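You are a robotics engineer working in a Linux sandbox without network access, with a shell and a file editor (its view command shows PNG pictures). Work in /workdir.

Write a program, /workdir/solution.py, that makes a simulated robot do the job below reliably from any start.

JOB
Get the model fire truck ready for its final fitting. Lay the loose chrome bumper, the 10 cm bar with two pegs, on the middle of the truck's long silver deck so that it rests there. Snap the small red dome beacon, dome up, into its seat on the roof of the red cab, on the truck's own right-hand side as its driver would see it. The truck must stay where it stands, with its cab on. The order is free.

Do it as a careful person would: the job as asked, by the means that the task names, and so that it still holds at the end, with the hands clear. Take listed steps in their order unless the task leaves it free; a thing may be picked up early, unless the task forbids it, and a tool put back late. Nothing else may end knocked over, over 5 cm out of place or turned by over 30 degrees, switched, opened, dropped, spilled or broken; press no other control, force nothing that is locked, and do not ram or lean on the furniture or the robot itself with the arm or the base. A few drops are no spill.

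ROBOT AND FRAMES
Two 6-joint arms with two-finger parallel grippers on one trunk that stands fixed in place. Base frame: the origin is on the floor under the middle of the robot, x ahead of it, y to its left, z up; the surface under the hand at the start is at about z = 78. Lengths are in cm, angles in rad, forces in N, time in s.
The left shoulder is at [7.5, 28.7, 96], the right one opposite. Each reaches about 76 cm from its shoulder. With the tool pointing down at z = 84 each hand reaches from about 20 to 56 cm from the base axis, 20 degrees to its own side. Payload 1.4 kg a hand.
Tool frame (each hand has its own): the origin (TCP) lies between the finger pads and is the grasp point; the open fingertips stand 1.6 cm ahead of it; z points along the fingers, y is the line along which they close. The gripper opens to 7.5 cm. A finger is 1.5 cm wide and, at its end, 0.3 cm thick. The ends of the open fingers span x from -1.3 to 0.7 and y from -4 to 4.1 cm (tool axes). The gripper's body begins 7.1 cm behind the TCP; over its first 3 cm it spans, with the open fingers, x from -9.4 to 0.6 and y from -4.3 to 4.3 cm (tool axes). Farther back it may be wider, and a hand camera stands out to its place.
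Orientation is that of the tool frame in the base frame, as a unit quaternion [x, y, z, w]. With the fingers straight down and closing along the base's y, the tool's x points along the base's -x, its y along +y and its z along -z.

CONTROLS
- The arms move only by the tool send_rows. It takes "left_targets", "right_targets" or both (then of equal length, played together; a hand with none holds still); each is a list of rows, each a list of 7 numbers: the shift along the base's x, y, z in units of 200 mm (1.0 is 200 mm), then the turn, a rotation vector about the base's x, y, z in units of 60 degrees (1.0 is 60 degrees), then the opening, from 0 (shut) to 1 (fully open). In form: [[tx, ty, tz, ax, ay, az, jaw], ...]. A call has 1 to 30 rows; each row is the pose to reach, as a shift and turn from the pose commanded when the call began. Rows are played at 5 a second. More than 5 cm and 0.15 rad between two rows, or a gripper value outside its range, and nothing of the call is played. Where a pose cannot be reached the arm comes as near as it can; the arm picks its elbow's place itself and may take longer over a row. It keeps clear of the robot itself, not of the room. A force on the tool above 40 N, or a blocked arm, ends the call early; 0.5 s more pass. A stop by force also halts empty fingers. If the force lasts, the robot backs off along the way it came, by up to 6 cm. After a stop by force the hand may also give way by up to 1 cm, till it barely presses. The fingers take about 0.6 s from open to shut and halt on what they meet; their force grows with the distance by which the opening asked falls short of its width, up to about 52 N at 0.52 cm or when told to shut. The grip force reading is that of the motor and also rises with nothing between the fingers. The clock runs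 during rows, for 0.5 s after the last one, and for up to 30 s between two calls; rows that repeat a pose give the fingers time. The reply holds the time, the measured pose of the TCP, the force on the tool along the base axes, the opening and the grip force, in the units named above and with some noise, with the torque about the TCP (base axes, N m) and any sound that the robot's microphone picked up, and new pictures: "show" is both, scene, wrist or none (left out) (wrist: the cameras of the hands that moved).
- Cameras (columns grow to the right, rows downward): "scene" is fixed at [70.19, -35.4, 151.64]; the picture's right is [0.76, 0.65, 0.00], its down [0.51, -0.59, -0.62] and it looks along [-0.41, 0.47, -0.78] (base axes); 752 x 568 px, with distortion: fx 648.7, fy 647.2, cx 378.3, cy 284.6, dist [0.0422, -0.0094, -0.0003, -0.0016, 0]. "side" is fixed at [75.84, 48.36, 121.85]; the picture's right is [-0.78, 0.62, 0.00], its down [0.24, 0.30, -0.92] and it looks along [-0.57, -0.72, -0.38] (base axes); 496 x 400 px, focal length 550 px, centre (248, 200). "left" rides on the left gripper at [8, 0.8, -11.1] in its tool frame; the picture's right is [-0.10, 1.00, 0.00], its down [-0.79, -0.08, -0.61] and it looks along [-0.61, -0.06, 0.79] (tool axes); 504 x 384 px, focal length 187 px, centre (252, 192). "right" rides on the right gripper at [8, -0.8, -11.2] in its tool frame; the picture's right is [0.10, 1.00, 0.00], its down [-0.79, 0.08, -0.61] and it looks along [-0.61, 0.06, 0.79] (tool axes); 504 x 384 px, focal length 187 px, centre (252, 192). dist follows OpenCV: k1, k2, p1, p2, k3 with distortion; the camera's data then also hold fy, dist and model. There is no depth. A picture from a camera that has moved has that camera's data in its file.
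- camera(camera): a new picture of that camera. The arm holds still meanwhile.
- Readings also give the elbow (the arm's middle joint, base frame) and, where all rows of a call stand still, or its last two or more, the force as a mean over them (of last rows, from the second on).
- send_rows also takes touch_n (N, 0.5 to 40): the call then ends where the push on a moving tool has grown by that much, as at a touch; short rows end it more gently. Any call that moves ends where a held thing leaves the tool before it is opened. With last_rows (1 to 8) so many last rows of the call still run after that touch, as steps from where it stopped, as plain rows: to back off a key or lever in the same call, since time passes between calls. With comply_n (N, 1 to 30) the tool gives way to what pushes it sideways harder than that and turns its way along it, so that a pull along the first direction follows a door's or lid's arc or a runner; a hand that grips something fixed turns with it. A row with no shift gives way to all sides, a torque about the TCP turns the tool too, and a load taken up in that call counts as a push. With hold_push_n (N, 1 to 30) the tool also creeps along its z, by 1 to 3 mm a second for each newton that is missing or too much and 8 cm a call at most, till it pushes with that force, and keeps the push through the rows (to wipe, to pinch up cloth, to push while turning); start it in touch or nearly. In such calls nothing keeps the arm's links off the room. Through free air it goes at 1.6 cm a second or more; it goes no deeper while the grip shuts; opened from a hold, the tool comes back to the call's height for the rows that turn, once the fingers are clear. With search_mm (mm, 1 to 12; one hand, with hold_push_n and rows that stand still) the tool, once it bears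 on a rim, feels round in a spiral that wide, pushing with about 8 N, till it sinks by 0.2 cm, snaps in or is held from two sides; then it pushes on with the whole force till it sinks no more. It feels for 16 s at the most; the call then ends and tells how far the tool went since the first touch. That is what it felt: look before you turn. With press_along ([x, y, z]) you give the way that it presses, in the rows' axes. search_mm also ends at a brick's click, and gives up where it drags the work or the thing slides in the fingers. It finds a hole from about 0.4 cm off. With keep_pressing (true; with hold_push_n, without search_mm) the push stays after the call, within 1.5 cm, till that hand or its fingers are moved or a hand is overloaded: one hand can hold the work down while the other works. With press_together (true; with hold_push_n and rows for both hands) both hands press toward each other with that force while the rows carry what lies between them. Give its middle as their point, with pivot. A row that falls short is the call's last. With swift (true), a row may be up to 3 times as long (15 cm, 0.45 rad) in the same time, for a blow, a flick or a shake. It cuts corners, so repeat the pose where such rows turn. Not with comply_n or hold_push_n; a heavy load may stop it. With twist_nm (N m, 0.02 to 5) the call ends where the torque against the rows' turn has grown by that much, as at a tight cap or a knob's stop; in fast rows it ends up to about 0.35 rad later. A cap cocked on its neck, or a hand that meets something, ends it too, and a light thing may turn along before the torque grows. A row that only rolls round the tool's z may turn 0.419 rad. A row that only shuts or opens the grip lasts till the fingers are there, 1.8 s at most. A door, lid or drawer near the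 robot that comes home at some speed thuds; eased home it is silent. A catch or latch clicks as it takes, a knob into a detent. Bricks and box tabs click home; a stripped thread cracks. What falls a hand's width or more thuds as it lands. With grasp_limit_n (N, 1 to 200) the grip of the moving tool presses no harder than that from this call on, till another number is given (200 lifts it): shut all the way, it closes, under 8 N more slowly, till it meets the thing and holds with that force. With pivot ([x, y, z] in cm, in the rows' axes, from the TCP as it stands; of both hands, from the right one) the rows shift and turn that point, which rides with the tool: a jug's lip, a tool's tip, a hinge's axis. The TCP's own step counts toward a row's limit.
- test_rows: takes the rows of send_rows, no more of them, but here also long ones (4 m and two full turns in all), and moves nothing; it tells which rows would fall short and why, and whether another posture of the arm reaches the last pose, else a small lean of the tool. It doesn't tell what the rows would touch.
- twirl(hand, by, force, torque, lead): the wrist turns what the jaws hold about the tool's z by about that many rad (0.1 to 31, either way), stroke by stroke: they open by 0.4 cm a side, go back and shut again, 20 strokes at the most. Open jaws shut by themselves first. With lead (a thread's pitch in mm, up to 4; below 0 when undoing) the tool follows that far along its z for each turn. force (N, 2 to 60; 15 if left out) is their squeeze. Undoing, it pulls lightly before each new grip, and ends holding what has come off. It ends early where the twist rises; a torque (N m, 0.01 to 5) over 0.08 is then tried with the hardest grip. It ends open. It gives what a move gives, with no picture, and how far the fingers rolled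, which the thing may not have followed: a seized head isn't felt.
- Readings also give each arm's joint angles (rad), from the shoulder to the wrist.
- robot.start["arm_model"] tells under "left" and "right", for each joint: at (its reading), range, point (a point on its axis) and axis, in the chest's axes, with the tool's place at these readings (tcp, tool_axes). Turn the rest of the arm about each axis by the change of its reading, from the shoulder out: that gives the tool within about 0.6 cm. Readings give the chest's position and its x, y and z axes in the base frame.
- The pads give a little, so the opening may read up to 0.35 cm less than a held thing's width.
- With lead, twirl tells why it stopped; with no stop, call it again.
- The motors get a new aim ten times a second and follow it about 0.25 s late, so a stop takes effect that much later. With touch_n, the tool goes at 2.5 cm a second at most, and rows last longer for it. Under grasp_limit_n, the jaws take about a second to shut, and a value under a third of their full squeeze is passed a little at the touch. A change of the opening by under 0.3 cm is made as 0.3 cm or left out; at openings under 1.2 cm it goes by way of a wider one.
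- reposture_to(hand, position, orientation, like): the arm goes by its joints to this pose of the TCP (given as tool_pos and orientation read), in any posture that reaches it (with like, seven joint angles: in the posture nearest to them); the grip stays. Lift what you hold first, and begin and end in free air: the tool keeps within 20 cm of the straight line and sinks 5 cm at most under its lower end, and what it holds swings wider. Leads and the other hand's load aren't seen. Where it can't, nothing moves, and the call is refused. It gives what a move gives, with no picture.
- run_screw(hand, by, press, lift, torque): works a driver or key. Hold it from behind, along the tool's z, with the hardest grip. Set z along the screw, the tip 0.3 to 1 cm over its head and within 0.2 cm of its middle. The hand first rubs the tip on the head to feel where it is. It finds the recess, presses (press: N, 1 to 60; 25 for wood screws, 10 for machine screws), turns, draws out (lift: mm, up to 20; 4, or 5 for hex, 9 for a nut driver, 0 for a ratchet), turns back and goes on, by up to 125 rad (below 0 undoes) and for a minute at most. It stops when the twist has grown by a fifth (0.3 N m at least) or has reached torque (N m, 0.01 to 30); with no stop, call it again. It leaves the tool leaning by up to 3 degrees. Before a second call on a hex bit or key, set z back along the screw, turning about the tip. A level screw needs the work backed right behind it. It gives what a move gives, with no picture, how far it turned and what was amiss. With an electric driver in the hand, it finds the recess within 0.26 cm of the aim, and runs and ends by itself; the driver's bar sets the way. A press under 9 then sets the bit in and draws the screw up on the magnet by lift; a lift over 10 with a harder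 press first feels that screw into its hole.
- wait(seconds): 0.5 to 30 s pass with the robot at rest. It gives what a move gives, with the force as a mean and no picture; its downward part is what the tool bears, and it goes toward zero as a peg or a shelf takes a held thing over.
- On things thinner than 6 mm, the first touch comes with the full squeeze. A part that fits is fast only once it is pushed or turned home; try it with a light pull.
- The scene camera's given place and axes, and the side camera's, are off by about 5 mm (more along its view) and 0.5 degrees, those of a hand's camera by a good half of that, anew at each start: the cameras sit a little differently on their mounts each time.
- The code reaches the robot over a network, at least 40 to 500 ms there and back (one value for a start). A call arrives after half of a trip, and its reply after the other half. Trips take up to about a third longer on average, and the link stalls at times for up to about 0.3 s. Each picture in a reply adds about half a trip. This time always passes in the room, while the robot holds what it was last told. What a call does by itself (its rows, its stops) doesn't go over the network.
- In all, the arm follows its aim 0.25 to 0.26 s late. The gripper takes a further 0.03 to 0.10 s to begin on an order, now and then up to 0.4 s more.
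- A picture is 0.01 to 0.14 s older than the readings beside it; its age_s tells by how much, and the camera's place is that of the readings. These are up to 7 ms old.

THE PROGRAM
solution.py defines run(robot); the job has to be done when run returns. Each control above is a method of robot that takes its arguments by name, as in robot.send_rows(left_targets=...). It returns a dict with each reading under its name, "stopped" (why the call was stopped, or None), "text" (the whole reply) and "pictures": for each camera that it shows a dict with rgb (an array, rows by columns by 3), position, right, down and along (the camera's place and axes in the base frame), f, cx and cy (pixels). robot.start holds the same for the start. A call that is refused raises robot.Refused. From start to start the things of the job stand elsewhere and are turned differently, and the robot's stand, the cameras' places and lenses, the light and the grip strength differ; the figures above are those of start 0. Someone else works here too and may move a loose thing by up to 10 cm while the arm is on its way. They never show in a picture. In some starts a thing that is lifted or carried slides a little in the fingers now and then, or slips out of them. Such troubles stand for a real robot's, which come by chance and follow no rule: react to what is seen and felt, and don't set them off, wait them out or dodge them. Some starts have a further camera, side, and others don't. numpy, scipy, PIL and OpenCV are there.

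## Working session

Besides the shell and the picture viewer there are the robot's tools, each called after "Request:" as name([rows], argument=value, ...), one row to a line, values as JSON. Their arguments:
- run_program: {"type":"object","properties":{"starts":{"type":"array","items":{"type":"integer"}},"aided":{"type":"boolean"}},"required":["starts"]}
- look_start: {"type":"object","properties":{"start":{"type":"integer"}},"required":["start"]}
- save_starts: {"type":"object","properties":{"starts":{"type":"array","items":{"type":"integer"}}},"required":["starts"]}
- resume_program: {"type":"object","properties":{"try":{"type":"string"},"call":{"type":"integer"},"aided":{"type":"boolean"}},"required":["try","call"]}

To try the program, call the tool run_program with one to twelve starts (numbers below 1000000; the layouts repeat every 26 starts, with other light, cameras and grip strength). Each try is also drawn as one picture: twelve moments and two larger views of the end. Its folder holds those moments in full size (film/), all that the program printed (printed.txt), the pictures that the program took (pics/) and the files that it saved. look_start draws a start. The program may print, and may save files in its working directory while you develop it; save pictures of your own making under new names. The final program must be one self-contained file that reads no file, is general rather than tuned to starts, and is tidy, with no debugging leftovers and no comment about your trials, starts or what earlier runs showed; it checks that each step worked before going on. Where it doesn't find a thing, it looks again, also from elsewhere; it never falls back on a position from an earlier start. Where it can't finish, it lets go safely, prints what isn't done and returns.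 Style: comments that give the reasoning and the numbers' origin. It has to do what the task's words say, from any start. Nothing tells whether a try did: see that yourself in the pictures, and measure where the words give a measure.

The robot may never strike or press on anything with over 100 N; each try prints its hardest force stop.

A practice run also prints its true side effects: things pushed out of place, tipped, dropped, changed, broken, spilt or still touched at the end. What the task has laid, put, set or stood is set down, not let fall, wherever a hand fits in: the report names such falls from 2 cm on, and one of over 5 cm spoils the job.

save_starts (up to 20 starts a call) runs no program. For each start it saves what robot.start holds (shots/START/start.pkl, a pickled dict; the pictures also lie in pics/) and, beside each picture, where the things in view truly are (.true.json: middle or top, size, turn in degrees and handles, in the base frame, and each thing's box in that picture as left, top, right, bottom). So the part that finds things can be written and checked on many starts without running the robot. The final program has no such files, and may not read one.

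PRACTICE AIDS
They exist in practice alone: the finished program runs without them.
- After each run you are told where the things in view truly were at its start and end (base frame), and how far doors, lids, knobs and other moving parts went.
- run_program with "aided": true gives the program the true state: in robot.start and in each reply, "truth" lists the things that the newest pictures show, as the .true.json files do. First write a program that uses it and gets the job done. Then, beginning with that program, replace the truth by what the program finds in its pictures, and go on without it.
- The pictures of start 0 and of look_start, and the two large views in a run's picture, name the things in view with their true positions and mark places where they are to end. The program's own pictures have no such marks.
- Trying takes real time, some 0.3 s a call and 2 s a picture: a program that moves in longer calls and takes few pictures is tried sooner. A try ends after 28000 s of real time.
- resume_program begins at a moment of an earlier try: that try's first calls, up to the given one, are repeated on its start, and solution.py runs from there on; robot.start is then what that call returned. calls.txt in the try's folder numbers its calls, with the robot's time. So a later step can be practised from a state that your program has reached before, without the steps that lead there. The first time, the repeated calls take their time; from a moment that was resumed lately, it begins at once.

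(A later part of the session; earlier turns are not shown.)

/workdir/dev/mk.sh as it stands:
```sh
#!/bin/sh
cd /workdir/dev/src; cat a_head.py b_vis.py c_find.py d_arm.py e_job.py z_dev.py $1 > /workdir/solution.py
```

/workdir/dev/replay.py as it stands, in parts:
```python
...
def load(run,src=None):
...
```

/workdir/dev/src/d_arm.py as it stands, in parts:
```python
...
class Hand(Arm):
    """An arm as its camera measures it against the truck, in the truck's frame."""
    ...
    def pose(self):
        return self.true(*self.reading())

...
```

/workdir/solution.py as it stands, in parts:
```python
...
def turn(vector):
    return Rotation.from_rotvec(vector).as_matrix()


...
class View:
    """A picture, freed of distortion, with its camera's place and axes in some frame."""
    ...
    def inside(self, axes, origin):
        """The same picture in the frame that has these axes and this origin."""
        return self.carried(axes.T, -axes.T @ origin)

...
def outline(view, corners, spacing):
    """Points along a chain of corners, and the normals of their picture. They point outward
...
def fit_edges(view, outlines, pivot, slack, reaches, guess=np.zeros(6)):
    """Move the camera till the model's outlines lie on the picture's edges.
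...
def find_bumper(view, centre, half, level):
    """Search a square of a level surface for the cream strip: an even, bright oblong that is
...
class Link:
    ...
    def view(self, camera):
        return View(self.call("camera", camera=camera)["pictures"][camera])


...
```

```bash
cd /workdir/dev; cat rep.sh rs.sh sh.py replay.py t8.py; ls /workdir /workdir/tries 2>/dev/null | tail -30
```

```text
#!/bin/sh
# rep.sh RUNNO [pattern]: compact notes
for d in /workdir/runs/$1_*; do echo "== $(basename $d)"; grep -E "${2:-tap|rock|opened|released|touch|closed|final|plan|NOT}" $d/notes.txt | sed 's/<[lr] dp[^R]*dR\[[^]]*\]//; s/  */ /g; s/\[ /[/g; s/ \]/]/g' | cut -c1-150; done
#!/bin/sh
# rs.sh extra.py RUN CALL
cd /workdir/dev; (echo "RUN,CALL='$2',$3"; cat $1) > /workdir/dev/_x.py; ./mk.sh ../_x.py
# usage: sh.py run n[:crop] ...   crop: f(ull) z(oom at tips) m(edium)
import sys,pickle,cv2,numpy as np,glob
run=glob.glob('/workdir/runs/'+sys.argv[1]+'*')[0]; L=pickle.load(open(run+'/log.pkl','rb')); ims=[]
for a in sys.argv[2:]:
    n,k=(a.split(':')+['f'])[:2]; p=list(L[int(n)-1][1]['pictures'].values())[0]; im=cv2.imdecode(p['rgb'],1)
    if k=='z': im=im[140:200,215:295]
    if k=='m': im=im[95:230,165:345]
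    im=cv2.resize(im,(400,300),interpolation=cv2.INTER_CUBIC if k!='f' else cv2.INTER_AREA); ims.append(cv2.putText(im,n,(3,15),0,.5,(255,255,0)))
while len(ims)%3 and len(ims)>3: ims.append(ims[0]*0)
cv2.imwrite('/workdir/dev/m.png',np.vstack([np.hstack(ims[i:i+3]) for i in range(0,len(ims),3)])[...,::-1])
# replay a logged run with its own solution.py; usage: from replay import *; m,robot=load('034_start0')
import pickle,glob,cv2,numpy as np,types,os,sys
sys.path.insert(0,'/workdir/dev')
import geo
class Fake:
    class Refused(Exception): pass
    def __init__(s,start,log): s.start,s.log,s.n=start,log,0
    def __getattr__(s,name):
        def f(**kw):
            c,st=s.log[s.n]; s.n+=1
            assert c==name,(c,name,s.n)
            r=dict(st); r['pictures']={k:dict(v,rgb=cv2.imdecode(v['rgb'],1)) for k,v in st['pictures'].items()}
            return r
        return f
def load(run,src=None):
    d='/workdir/runs/'+run; log=pickle.load(open(d+'/log.pkl','rb'))
    s=int(run.split('start')[1])
    start=pickle.load(open(d+'/start.pkl','rb')) if os.path.exists(d+'/start.pkl') else geo.start(s)
    m=types.ModuleType('m'); os.makedirs('/tmp/rp',exist_ok=True); os.chdir('/tmp/rp')
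    exec(compile(open(src or d+'/solution.py').read(),'sol','exec'),m.__dict__)
    m.SAVE=False
    return m,Fake(start,log)
from replay import *
import time
m,_=load('034_start0','/workdir/solution.py')
class R: pass
for s in range(26):
    r=R(); r.start=geo.start(s); j=m.Job(r); o=geo.origin(s); T=geo.truth(s)
    for h in j.hands: h.origin=o
    b=T['chrome bumper']; yaw=np.radians(b['yaw']); place=np.r_[(np.array(b['centre'])-o)[:2],78]-0.89*np.array([np.cos(yaw),np.sin(yaw),0])
    t=time.time(); out=[]
    for h in j.hands:
        p=j.plan_bumper(h,place,yaw)
        if p:
            Rr=m.attitude(b['yaw']+p[1].yaw,p[2],p[3]); pp=m.over(place+p[1].x*np.array([np.cos(yaw),np.sin(yaw),0]),Rr,.05,0,3)
            out.append('%s c%d g%d p%d r%d q%.2f gap%.1f'%(h.side[0],p[0],p[1].yaw,p[2],p[3],(h.solve(pp,Rr) if h.solve(pp,Rr) is not None else [0,0,-1])[2],h.clearance(pp,Rr,p[1].straddle,False)))
    t1=time.time()-t; pb=j.plan_beacon(j.left,np.array([12,-2.8,78.8]))
    print(s,o[:2],place[:2].round(1),b['yaw'],out,'be %d %d %d'%pb,'t %.1f %.1f'%(t1,time.time()-t-t1))
/workdir:
dev
pics
runs
shots
solution.py
start0
```

```bash
cd /workdir/dev; ./mk.sh; python3 t8.py 2>&1 | cut -c1-170; cat geo.py | head -40
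```

```text
0 [40.   4.8] [ 11.6 -15.8] 105.0 ['l c66 g180 p32 r0 q0.74 gap0.7', 'r c8 g-90 p8 r0 q0.89 gap4.3'] be 18 -55 21 t 0.4 0.5
1 [45.   9.8] [ 10.4 -19.3] 9.0 ['r c28 g0 p20 r0 q0.80 gap2.3'] be 24 -55 27 t 0.5 0.7
2 [40.   9.8] [ 12.8 -17.9] 147.0 ['l c82 g90 p20 r20 q0.77 gap1.7', 'r c12 g-90 p12 r0 q0.79 gap3.6'] be 12 -55 15 t 0.6 0.2
3 [40.   9.8] [ 12.3 -14.9] -123.0 ['r c20 g180 p12 r0 q0.92 gap1.5'] be 12 -55 15 t 0.4 0.2
4 [45.   9.8] [ 10.1 -35. ] 24.0 ['r c3 g-90 p0 r0 q0.83 gap1.3'] be 24 -55 27 t 0.3 0.8
5 [40.  14.8] [ 11.6 -23.9] 76.0 ['l c85 g-90 p24 r-12 q0.60 gap1.3', 'r c8 g-90 p8 r0 q0.83 gap4.2'] be 7 -50 9 t 0.3 0.1
6 [45.   9.8] [ 12.7 -36.4] -3.0 ['r c12 g90 p0 r-4 q0.85 gap3.1'] be 24 -55 27 t 0.6 0.7
7 [45.  14.8] [ 11.9 -13.6] -93.0 ['r c60 g180 p40 r0 q0.67 gap2.1'] be 20 -50 24 t 0.5 0.6
8 [45.   9.8] [ 11.4 -14.9] -8.0 ['l c85 g-90 p36 r12 q0.75 gap1.2', 'r c32 g90 p32 r0 q0.83 gap1.8'] be 24 -55 27 t 0.6 0.7
9 [40.  14.8] [ 12.8 -27.4] 139.0 ['l c111 g-90 p4 r-24 q0.44 gap1.9', 'r c8 g-90 p8 r0 q0.83 gap4.0'] be 7 -50 9 t 0.6 0.1
10 [45.   9.8] [ 13.  -20.3] 146.0 ['r c24 g-90 p24 r0 q0.86 gap1.8'] be 24 -55 27 t 0.6 0.8
11 [40.  14.8] [ 10.7 -33.7] -30.0 ['l c157 g-90 p40 r24 q0.60 gap0.5', 'r c0 g90 p0 r0 q1.01 gap2.0'] be 7 -50 9 t 0.5 0.1
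12 [45.   9.8] [  8.4 -33. ] 10.0 ['r c16 g0 p8 r0 q0.83 gap3.2'] be 24 -55 27 t 0.3 0.8
13 [40.   9.8] [ 10.9 -16.2] 161.0 ['l c60 g90 p36 r8 q0.81 gap2.2', 'r c12 g-90 p12 r0 q0.90 gap1.8'] be 12 -55 15 t 0.4 0.2
14 [45.   9.8] [ 11.9 -36.2] -155.0 ['r c12 g90 p12 r0 q0.82 gap2.7'] be 24 -55 27 t 0.4 0.8
15 [40.   4.8] [ 13.2 -18.6] 148.0 ['l c122 g90 p40 r24 q0.69 gap3.1', 'r c8 g-90 p8 r0 q0.84 gap4.2'] be 18 -55 21 t 0.5 0.5
16 [45.   9.8] [ 12.8 -30.1] -149.0 ['r c20 g180 p12 r0 q0.93 gap2.2'] be 24 -55 27 t 0.4 0.9
17 [50.  14.8] [ 13.7 -27.2] 173.0 ['r c72 g-90 p36 r-12 q0.81 gap2.3'] be 39 -50 33 t 1.1 1.2
18 [40.   9.8] [ 13.2 -30.7] 152.0 ['r c0 g-90 p0 r0 q0.79 gap4.6'] be 12 -55 15 t 0.5 0.2
19 [40.   4.8] [ 12.5 -34.1] -173.0 ['r c0 g90 p0 r0 q1.19 gap3.7'] be 18 -55 21 t 0.4 0.5
20 [45.  14.8] [ 12.1 -34.8] 124.0 ['r c16 g-90 p16 r0 q0.97 gap3.0'] be 20 -50 24 t 0.5 0.6
21 [45.  14.8] [ 12.6 -30.1] 5.0 ['r c25 g90 p0 r-8 q0.79 gap2.1'] be 20 -50 24 t 0.6 0.5
22 [45.   9.8] [ 11.3 -25. ] -63.0 ['r c16 g90 p16 r0 q0.96 gap2.4'] be 24 -55 27 t 0.5 0.7
23 [45.  14.8] [ 11.6 -34.9] 20.0 ['r c12 g-90 p0 r4 q0.87 gap2.1'] be 20 -50 24 t 0.3 0.5
24 [40.  14.8] [ 12.2 -31.2] -5.0 ['l c107 g-90 p40 r16 q0.73 gap1.0', 'r c0 g90 p0 r0 q0.95 gap3.1'] be 7 -50 9 t 0.5 0.1
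25 [40.   4.8] [ 12.  -22.1] -110.0 ['r c4 g90 p4 r0 q0.92 gap4.8'] be 18 -55 21 t 0.3 0.4
import pickle, json, glob, numpy as np, cv2
from scipy.spatial.transform import Rotation as Rot
from scipy.optimize import least_squares
np.set_printoptions(precision=2,suppress=True,linewidth=200)
class Cam:
    def __init__(s,d,shift=(0,0,0)):
        s.rgb=d['rgb']; s.p=np.array(d['position'],float)-np.array(shift,float)
        s.R=Rot.from_matrix(np.array([d['right'],d['down'],d['along']]).T).as_matrix()
        s.f=np.array([d['f'],d.get('fy',d['f'])]); s.c=np.array([d['cx'],d['cy']])-.5
        s.dist=np.array(d.get('dist',np.zeros(5)),float); s.p0=s.p.copy(); s.R0=s.R.copy()
    def proj(s,P,p=None,R=None):
        q=(np.asarray(P)-(s.p if p is None else p))@(s.R if R is None else R)
        z=np.maximum(q[...,2],1e-3); x=q[...,0]/z; y=q[...,1]/z
        if s.dist.any():
            k1,k2,p1,p2,k3=s.dist; r2=np.minimum(x*x+y*y,1.5); g=1+r2*(k1+r2*(k2+r2*k3))
            x,y=x*g+2*p1*x*y+p2*(r2+2*x*x), y*g+p1*(r2+2*y*y)+2*p2*x*y
        return np.stack([x,y],-1)*s.f+s.c
    def ray(s,uv):
        uv=np.asarray(uv,float); K=np.array([[s.f[0],0,s.c[0]],[0,s.f[1],s.c[1]],[0,0,1]])
        n=cv2.undistortPoints(uv.reshape(-1,1,2),K,s.dist).reshape(uv.shape)
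        d=np.concatenate([n,np.ones(n.shape[:-1]+(1,))],-1)@s.R.T
        return d/np.linalg.norm(d,axis=-1,keepdims=True)
    def onz(s,uv,z):
        d=s.ray(uv); return s.p+d*((z-s.p[2])/d[...,2])[...,None]
    def warp(s,P,img=None,interp=cv2.INTER_CUBIC):
        uv=s.proj(P).astype(np.float32); h,w=s.rgb.shape[:2]
        ok=(uv[...,0]>1)&(uv[...,0]<w-2)&(uv[...,1]>1)&(uv[...,1]<h-2)&(((P-s.p)@s.R[:,2])>0)
        return cv2.remap(s.rgb if img is None else img,uv[...,0],uv[...,1],interp),ok
def truth(s):
    T={}
    for f in glob.glob(f'/workdir/shots/{s}/pics/*.true.json'):
        for t in json.load(open(f))['things']: T[t['name']]=t
    return T
def origin(s):
    c=truth(s%26)['truck cab']['centre']; return np.array([round(c[0]/5)*5,round((c[1]-4.8)/5)*5+4.8,0])
def start(s): return pickle.load(open(f'/workdir/shots/{s}/start.pkl','rb'))
X0,X1,Y0,Y1,RES=-9,45,-70,45,.1
GX,GY=np.meshgrid(np.arange(X0,X1,RES),np.arange(Y0,Y1,RES),indexing='ij')
GRID=np.stack([GX,GY,np.full_like(GX,78.)],-1)
def hp(im,a=1.0,b=8):
```

View /workdir/start0/pics/000_scene.png

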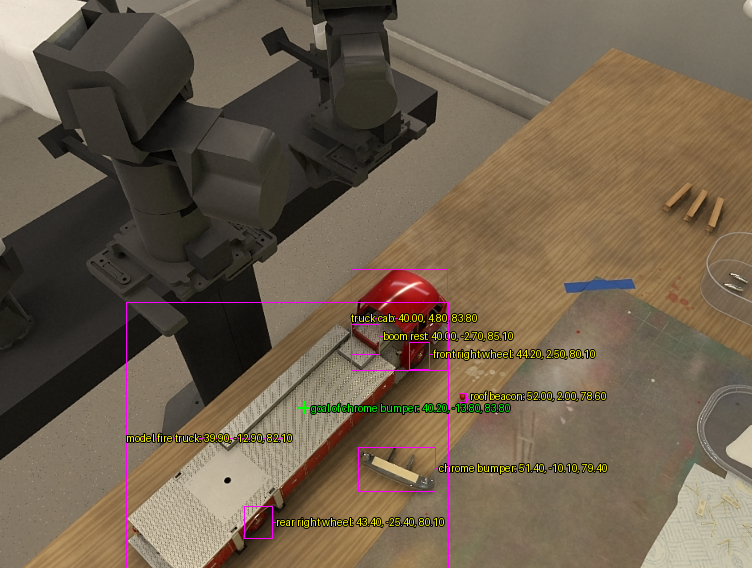

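```bash
cd /workdir/dev; grep -n -A22 "seek bumper" ../runs/052_start7/notes.txt | cut -c1-170; grep -A22 "seek bumper" ../runs/052_start17/notes.txt | cut -c1-170
```

```text
27:#55 seek bumper 0.93 [ 12.  -13.8  78. ] 86.00 bu[ 12.1 -14.5  79.4] t2 y-93
28-#57 lookout <r dp[2.61 0.67 0.43] dR[-0.4 -2.8 -0.2] be[ 2.6  0.5 87.7] t0 y-70> True 
29-#57 lookout bumper 0.52 ([ 12.2 -13.8  78. ] 1.57) bu[ 12.1 -14.5  79.4] t2 y-93
30-#57 plan right (91.60 (180 2.00 3.90 8) 40 0) 
31-#59 sight bumper 0.37 ([ 12.8  -12.76  78.  ] 4.73) bu[ 12.1 -14.5  79.4] t2 y-93
32-#60   track bumper ([ 12.8  -12.75  78.  ] -1.56) bu[ 12.1 -14.5  79.4] t2 y-93
33-#62   track bumper ([ 12.76 -10.61  78.  ] -1.54) bu[ 12.1 -14.5  79.4] t2 y-93
34-#62   home_in [-0.24  2.09 -0.2 ] 
35-#64   track bumper None bu[ 12.1 -14.5  79.4] t2 y-93
36-#64   home_in [ 0.01  0.2  -0.28] 
37-#65 touch <r dp[2.61 0.67 0.43] dR[-0.4 -2.8 -0.2] be[ 2.6  0.5 87.7] t0 y-70> 0.90 0.61 
38-#67   track bumper None bu[ 11.7 -16.2  79.4] t2 y-97
39-#67   home_in [0.23 0.24 0.  ] 
40-#69   track bumper None bu[ 11.8 -16.5  79.4] t2 y-93
41-#69   home_in [-0.21 -0.01  0.  ] 
42-#70 closed bumper 0.0 [-1.26  0.    3.07] bu[ 11.8 -16.5  79.4] t2 y-93
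43-#72 lifted bumper 0.0 bu[ 11.8 -16.5  79.4] t2 y-93
44-#78 cpu 8.80 
#76 seek bumper 0.74 [ 13.56 -27.47  78.  ] 171.00 bu[ 12.9 -27.1  79.2] t0 y173
#78 lookout <r dp[-0.02  0.05  0.05] dR[ 2.1  1.5 -4.5] be[ 2.6  0.4 87.7] t0 y-65> True 
#78 lookout bumper 0.70 ([ 13.56 -27.47  78.  ] 3.02) bu[ 12.9 -27.1  79.2] t0 y173
#78 plan right (68.10 (180 2.00 3.90 8) 24 0) 
#80 sight bumper 0.66 ([ 13.72 -27.61  78.  ] 3.02) bu[ 12.9 -27.1  79.2] t0 y173
#81   track bumper ([ 13.72 -27.6   78.  ] 3.01) bu[ 12.9 -27.1  79.2] t0 y173
#83   track bumper ([ 13.83 -27.6   78.  ] 3.02) bu[ 12.9 -27.1  79.2] t0 y173
#83   home_in [-0.11 -0.02 -0.06] 
#89 cpu 9.64 
```

```bash
cd /workdir/dev; cat > b1.py <<'E'
# strip fit with free distance, on logged pictures
from replay import *
import sys
run=sys.argv[1]; ns=[int(a) for a in sys.argv[2:]]
m,robot=load(run)
views={}
_look=m.Hand.look
def look(self):
    v=_look(self); views[robot.n]=(v,self.pose()); return v
m.Hand.look=look
try: m.run(robot)
except Exception as e: print('end',repr(e))
pickle.dump({n:(dict(v.__dict__),p) for n,(v,p) in views.items() if n in ns},open('/workdir/dev/bv_%s.pkl'%run,'wb'))
print(list(views))
E
python3 b1.py 052_start7 57 59 60 62 64 67 69 | tail -3;  python3 b1.py 052_start17 78 80 81 83 | tail -2; python3 sh.py 052_start7 57 59 62; cp m.png m1.png;  python3 sh.py 052_start17 78 80 83; python3 -c "
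import cv2,numpy as np
cv2.imwrite('m.png',np.vstack([cv2.imread('m1.png'),cv2.imread('m.png')]))"
```

```text
   #44 heard: snap
NOT DONE lay_bumper the bumper is not in the fingers
[7, 12, 14, 15, 17, 20, 22, 24, 26, 28, 30, 32, 34, 36, 38, 40, 42, 45, 47, 50, 57, 59, 60, 62, 64, 67, 69, 72]
   #89 stops so far: 1, the hardest at 40 N
[6, 11, 13, 14, 16, 18, 21, 23, 25, 27, 29, 31, 33, 35, 37, 39, 41, 43, 45, 47, 49, 51, 53, 55, 58, 62, 66, 68, 71, 78, 80, 81, 83]
```

View /workdir/dev/m.png

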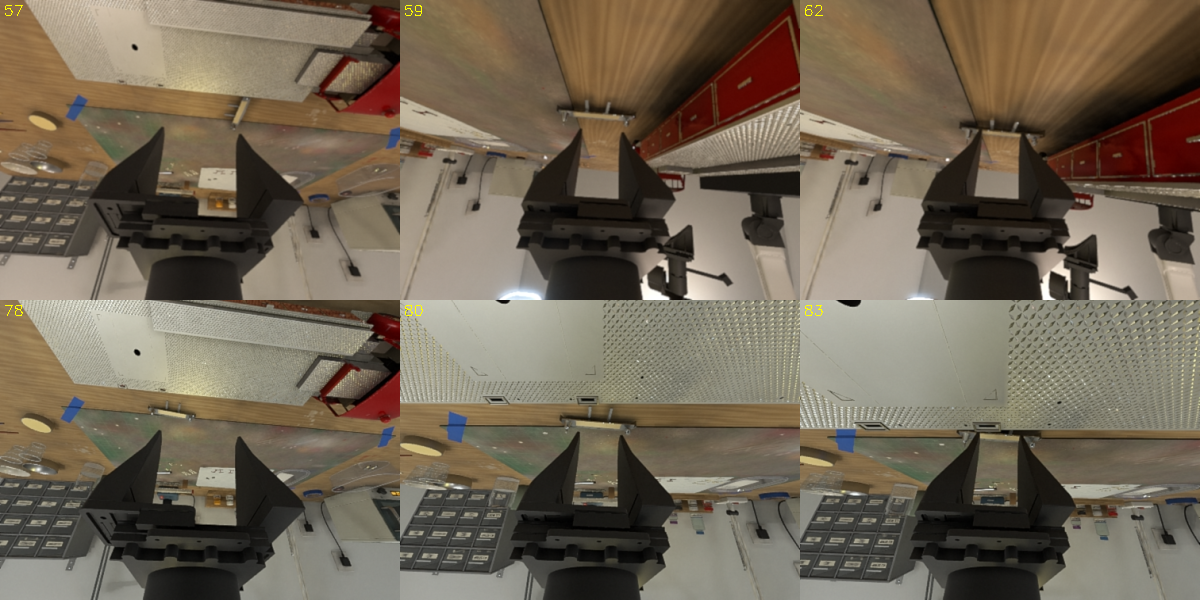

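```bash
cd /workdir/dev; cat > b2.py <<'E'
from replay import *
m,_=load('034_start0','/workdir/solution.py')
from types import SimpleNamespace
np.set_printoptions(precision=2,suppress=True)
def fit(view,place,yaw,sz=0.4):
    cream=view.red+view.green-1.2*view.blue
    corners = np.column_stack([m.STRIP_HALF * [[1, 1], [1, -1], [-1, -1], [-1, 1], [1, 1]], np.full(5, m.BAR_HEIGHT)])
    fitted, [(seen, fits)] = m.fit_edges(view.inside(m.turn(m.UP * yaw), place), lambda v: [(cream, *m.outline(v, corners, 0.1))],
        np.zeros(3), np.array([sz,sz,sz, 0.02, 0.02, 0.05]), (5, 4, 3, 2, 2))
    axes=view.axes@fitted.axes.T
    return view.place-axes@fitted.place,np.degrees(np.arctan2(axes[1,0],axes[0,0])),seen,fits
for run,p0 in (('052_start7',[12.2,-13.8,78]),('052_start17',[13.56,-27.47,78])):
  D=pickle.load(open('/workdir/dev/bv_%s.pkl'%run,'rb'))
  for n,(d,pose) in D.items():
    v=m.View.__new__(m.View); v.__dict__=d
    print(run,n,'cam',v.place,'tcp',pose[0])
    for dz in (-.6,0,.6,1.2):
        sc,pl,yaw=m.find_bumper(v,np.array(p0,float),6,78+dz+1e-6)
        print('   dz',dz,'%.2f'%sc,pl,'%.0f'%np.degrees(yaw),'->',*[np.round(x,2) for x in fit(v,pl,yaw,0.6)])
E
python3 b2.py
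```

```text
052_start7 57 cam [ -8.31 -22.77 101.87] tcp [  3.08 -21.93  93.93]
   dz -0.6 0.54 [ 12.8 -13.4  77.4] 90 -> [ 11.89 -13.79  78.22] 88.46 136 136
   dz 0 0.52 [ 12.2 -13.6  78. ] 92 -> [ 11.59 -13.93  78.55] 88.69 136 136
   dz 0.6 0.48 [ 11.8 -13.8  78.6] 94 -> [ 11.34 -14.04  78.84] 89.01 136 136
   dz 1.2 0.48 [ 11.2 -14.2  79.2] 90 -> [ 11.07 -14.17  79.14] 88.91 136 136
052_start7 59 cam [ 11.85 -30.58  87.21] tcp [ 11.66 -17.    83.86]
   dz -0.6 0.34 [ 12.8 -11.2  77.4] 88 -> [ 12.77 -13.23  78.24] 89.29 136 131
   dz 0 0.38 [ 12.8 -12.6  78. ] 90 -> [ 12.76 -13.36  78.29] 90.25 136 132
   dz 0.6 0.39 [ 12.6 -13.8  78.6] 90 -> [ 12.75 -13.48  78.35] 90.45 136 133
   dz 1.2 0.40 [ 12.4 -15.2  79.2] 90 -> [ 12.32 -15.43  79.24] 90.96 136 123
052_start7 60 cam [ 11.85 -30.58  87.21] tcp [ 11.66 -17.    83.86]
   dz -0.6 0.34 [ 12.8 -11.2  77.4] 88 -> [ 12.77 -13.22  78.23] 89.3 136 131
   dz 0 0.38 [ 12.8 -12.6  78. ] 90 -> [ 12.76 -13.38  78.31] 90.33 136 131
   dz 0.6 0.39 [ 12.6 -13.8  78.6] 90 -> [ 12.76 -13.46  78.34] 90.7 136 132
   dz 1.2 0.40 [ 12.4 -15.2  79.2] 90 -> [ 12.34 -15.33  79.19] 91.08 136 123
052_start7 62 cam [ 12.88 -29.41  84.78] tcp [ 12.9  -15.71  81.8 ]
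   dz -0.6 0.06 [ 14.82 -18.63  77.4 ] 20 -> [ 15.02 -18.56  77.61] 18.66 136 7
   dz 0 0.06 [ 14.3  -19.24  78.  ] 27 -> [ 14.46 -19.16  78.2 ] 25.07 136 5
   dz 0.6 0.07 [ 14.19 -10.23  78.6 ] 166 -> [ 14.62 -10.39  78.6 ] 164.26 108 26
   dz 1.2 0.06 [ 13.85 -12.22  79.2 ] 165 -> [ 14.17 -12.31  79.13] 162.01 115 24
052_start7 64 cam [ 12.62 -27.49  84.87] tcp [ 12.64 -13.83  81.89]
   dz -0.6 0.15 [ 13.14 -10.82  77.4 ] 99 -> [ 13.1  -12.18  77.87] 95.8 136 113
   dz 0 0.21 [ 12.98 -12.26  78.  ] 95 -> [ 12.92 -13.    78.19] 93.85 136 125
   dz 0.6 0.26 [ 12.6 -13.8  78.6] 92 -> [ 12.5  -14.9   78.92] 91.99 136 121
   dz 1.2 0.30 [ 12.6 -15.4  79.2] 92 -> [ 12.5  -14.98  78.95] 91.94 136 124
052_start7 67 cam [ 12.56 -27.53  82.6 ] tcp [ 12.45 -13.87  79.57]
   dz -0.6 0.03 [ 17.69 -12.43  77.4 ] 162 -> [ 17.69 -12.51  77.34] 161.49 136 58
   dz 0 -0.01 [12.96 -7.9  78.  ] 153 -> [13.   -7.82 78.65] 152.98 136 3
   dz 0.6 0.02 [11.81 -8.01 78.6 ] 24 -> [11.82 -8.03 78.5 ] 24.0 136 1
   dz 1.2 0.01 [13.4  -7.31 79.2 ] 173 -> [13.56 -7.3  79.38] 179.5 136 68
052_start7 69 cam [ 12.83 -27.28  82.49] tcp [ 12.86 -13.62  79.45]
   dz -0.6 0.05 [ 17.19 -12.69  77.4 ] 162 -> [ 17.2  -12.72  77.39] 164.0 132 71
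   dz 0 0.02 [13.05 -8.17 78.  ] 153 -> [13.06 -8.15 78.11] 152.99 136 3
   dz 0.6 0.02 [11.65 -7.81 78.6 ] 11 -> [11.32 -7.82 78.67] 11.36 135 13
   dz 1.2 0.05 [12.39 -7.18 79.2 ] 29 -> [12.44 -7.14 79.56] 29.97 136 23
052_start17 78 cam [ -8.52 -23.   101.45] tcp [  2.87 -22.11  93.94]
   dz -0.6 0.69 [ 14.41 -27.2   77.4 ] 173 -> [ 13.92 -27.19  77.79] 172.89 136 136
   dz 0 0.70 [ 13.82 -27.11  78.  ] 173 -> [ 13.72 -27.16  77.99] 172.95 136 136
   dz 0.6 0.70 [ 13.23 -27.01  78.6 ] 173 -> [ 13.53 -27.12  78.18] 172.98 136 136
   dz 1.2 0.69 [ 12.63 -26.92  79.2 ] 173 -> [ 13.27 -27.08  78.44] 173.0 136 136
052_start17 80 cam [ -1.5  -26.47  90.45] tcp [ 10.59 -27.16  83.99]
   dz -0.6 0.63 [ 14.55 -27.63  77.4 ] 173 -> [ 13.87 -27.62  77.89] 172.96 136 136
   dz 0 0.63 [ 13.73 -27.7   78.  ] 173 -> [ 13.82 -27.62  77.93] 172.83 136 135
   dz 0.6 0.62 [ 12.94 -27.57  78.6 ] 173 -> [ 13.76 -27.61  77.98] 172.85 136 136
   dz 1.2 0.57 [ 12.15 -27.45  79.2 ] 173 -> [ 13.68 -27.6   78.03] 172.7 136 135
052_start17 81 cam [ -1.5  -26.47  90.45] tcp [ 10.59 -27.16  83.99]
   dz -0.6 0.63 [ 14.55 -27.63  77.4 ] 173 -> [ 13.88 -27.62  77.88] 172.83 136 135
   dz 0 0.63 [ 13.73 -27.7   78.  ] 173 -> [ 13.82 -27.61  77.93] 172.77 136 135
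   dz 0.6 0.62 [ 12.94 -27.57  78.6 ] 173 -> [ 13.75 -27.6   77.98] 172.69 136 135
   dz 1.2 0.56 [ 12.15 -27.45  79.2 ] 173 -> [ 13.67 -27.6   78.04] 172.68 136 135
052_start17 83 cam [ -0.75 -26.53  88.09] tcp [ 11.34 -27.26  81.67]
   dz -0.6 0.09 [ 11.01 -26.33  77.4 ] 137 -> [ 10.37 -26.25  77.95] 137.62 136 32
   dz 0 0.08 [  9.16 -25.87  78.  ] 90 -> [  8.52 -25.9   78.66] 88.57 136 46
   dz 0.6 0.08 [  8.61 -25.86  78.6 ] 70 -> [  8.36 -25.99  78.94] 67.28 136 42
   dz 1.2 0.08 [  7.57 -26.06  79.2 ] 86 -> [  7.43 -25.94  79.4 ] 87.83 136 48
```

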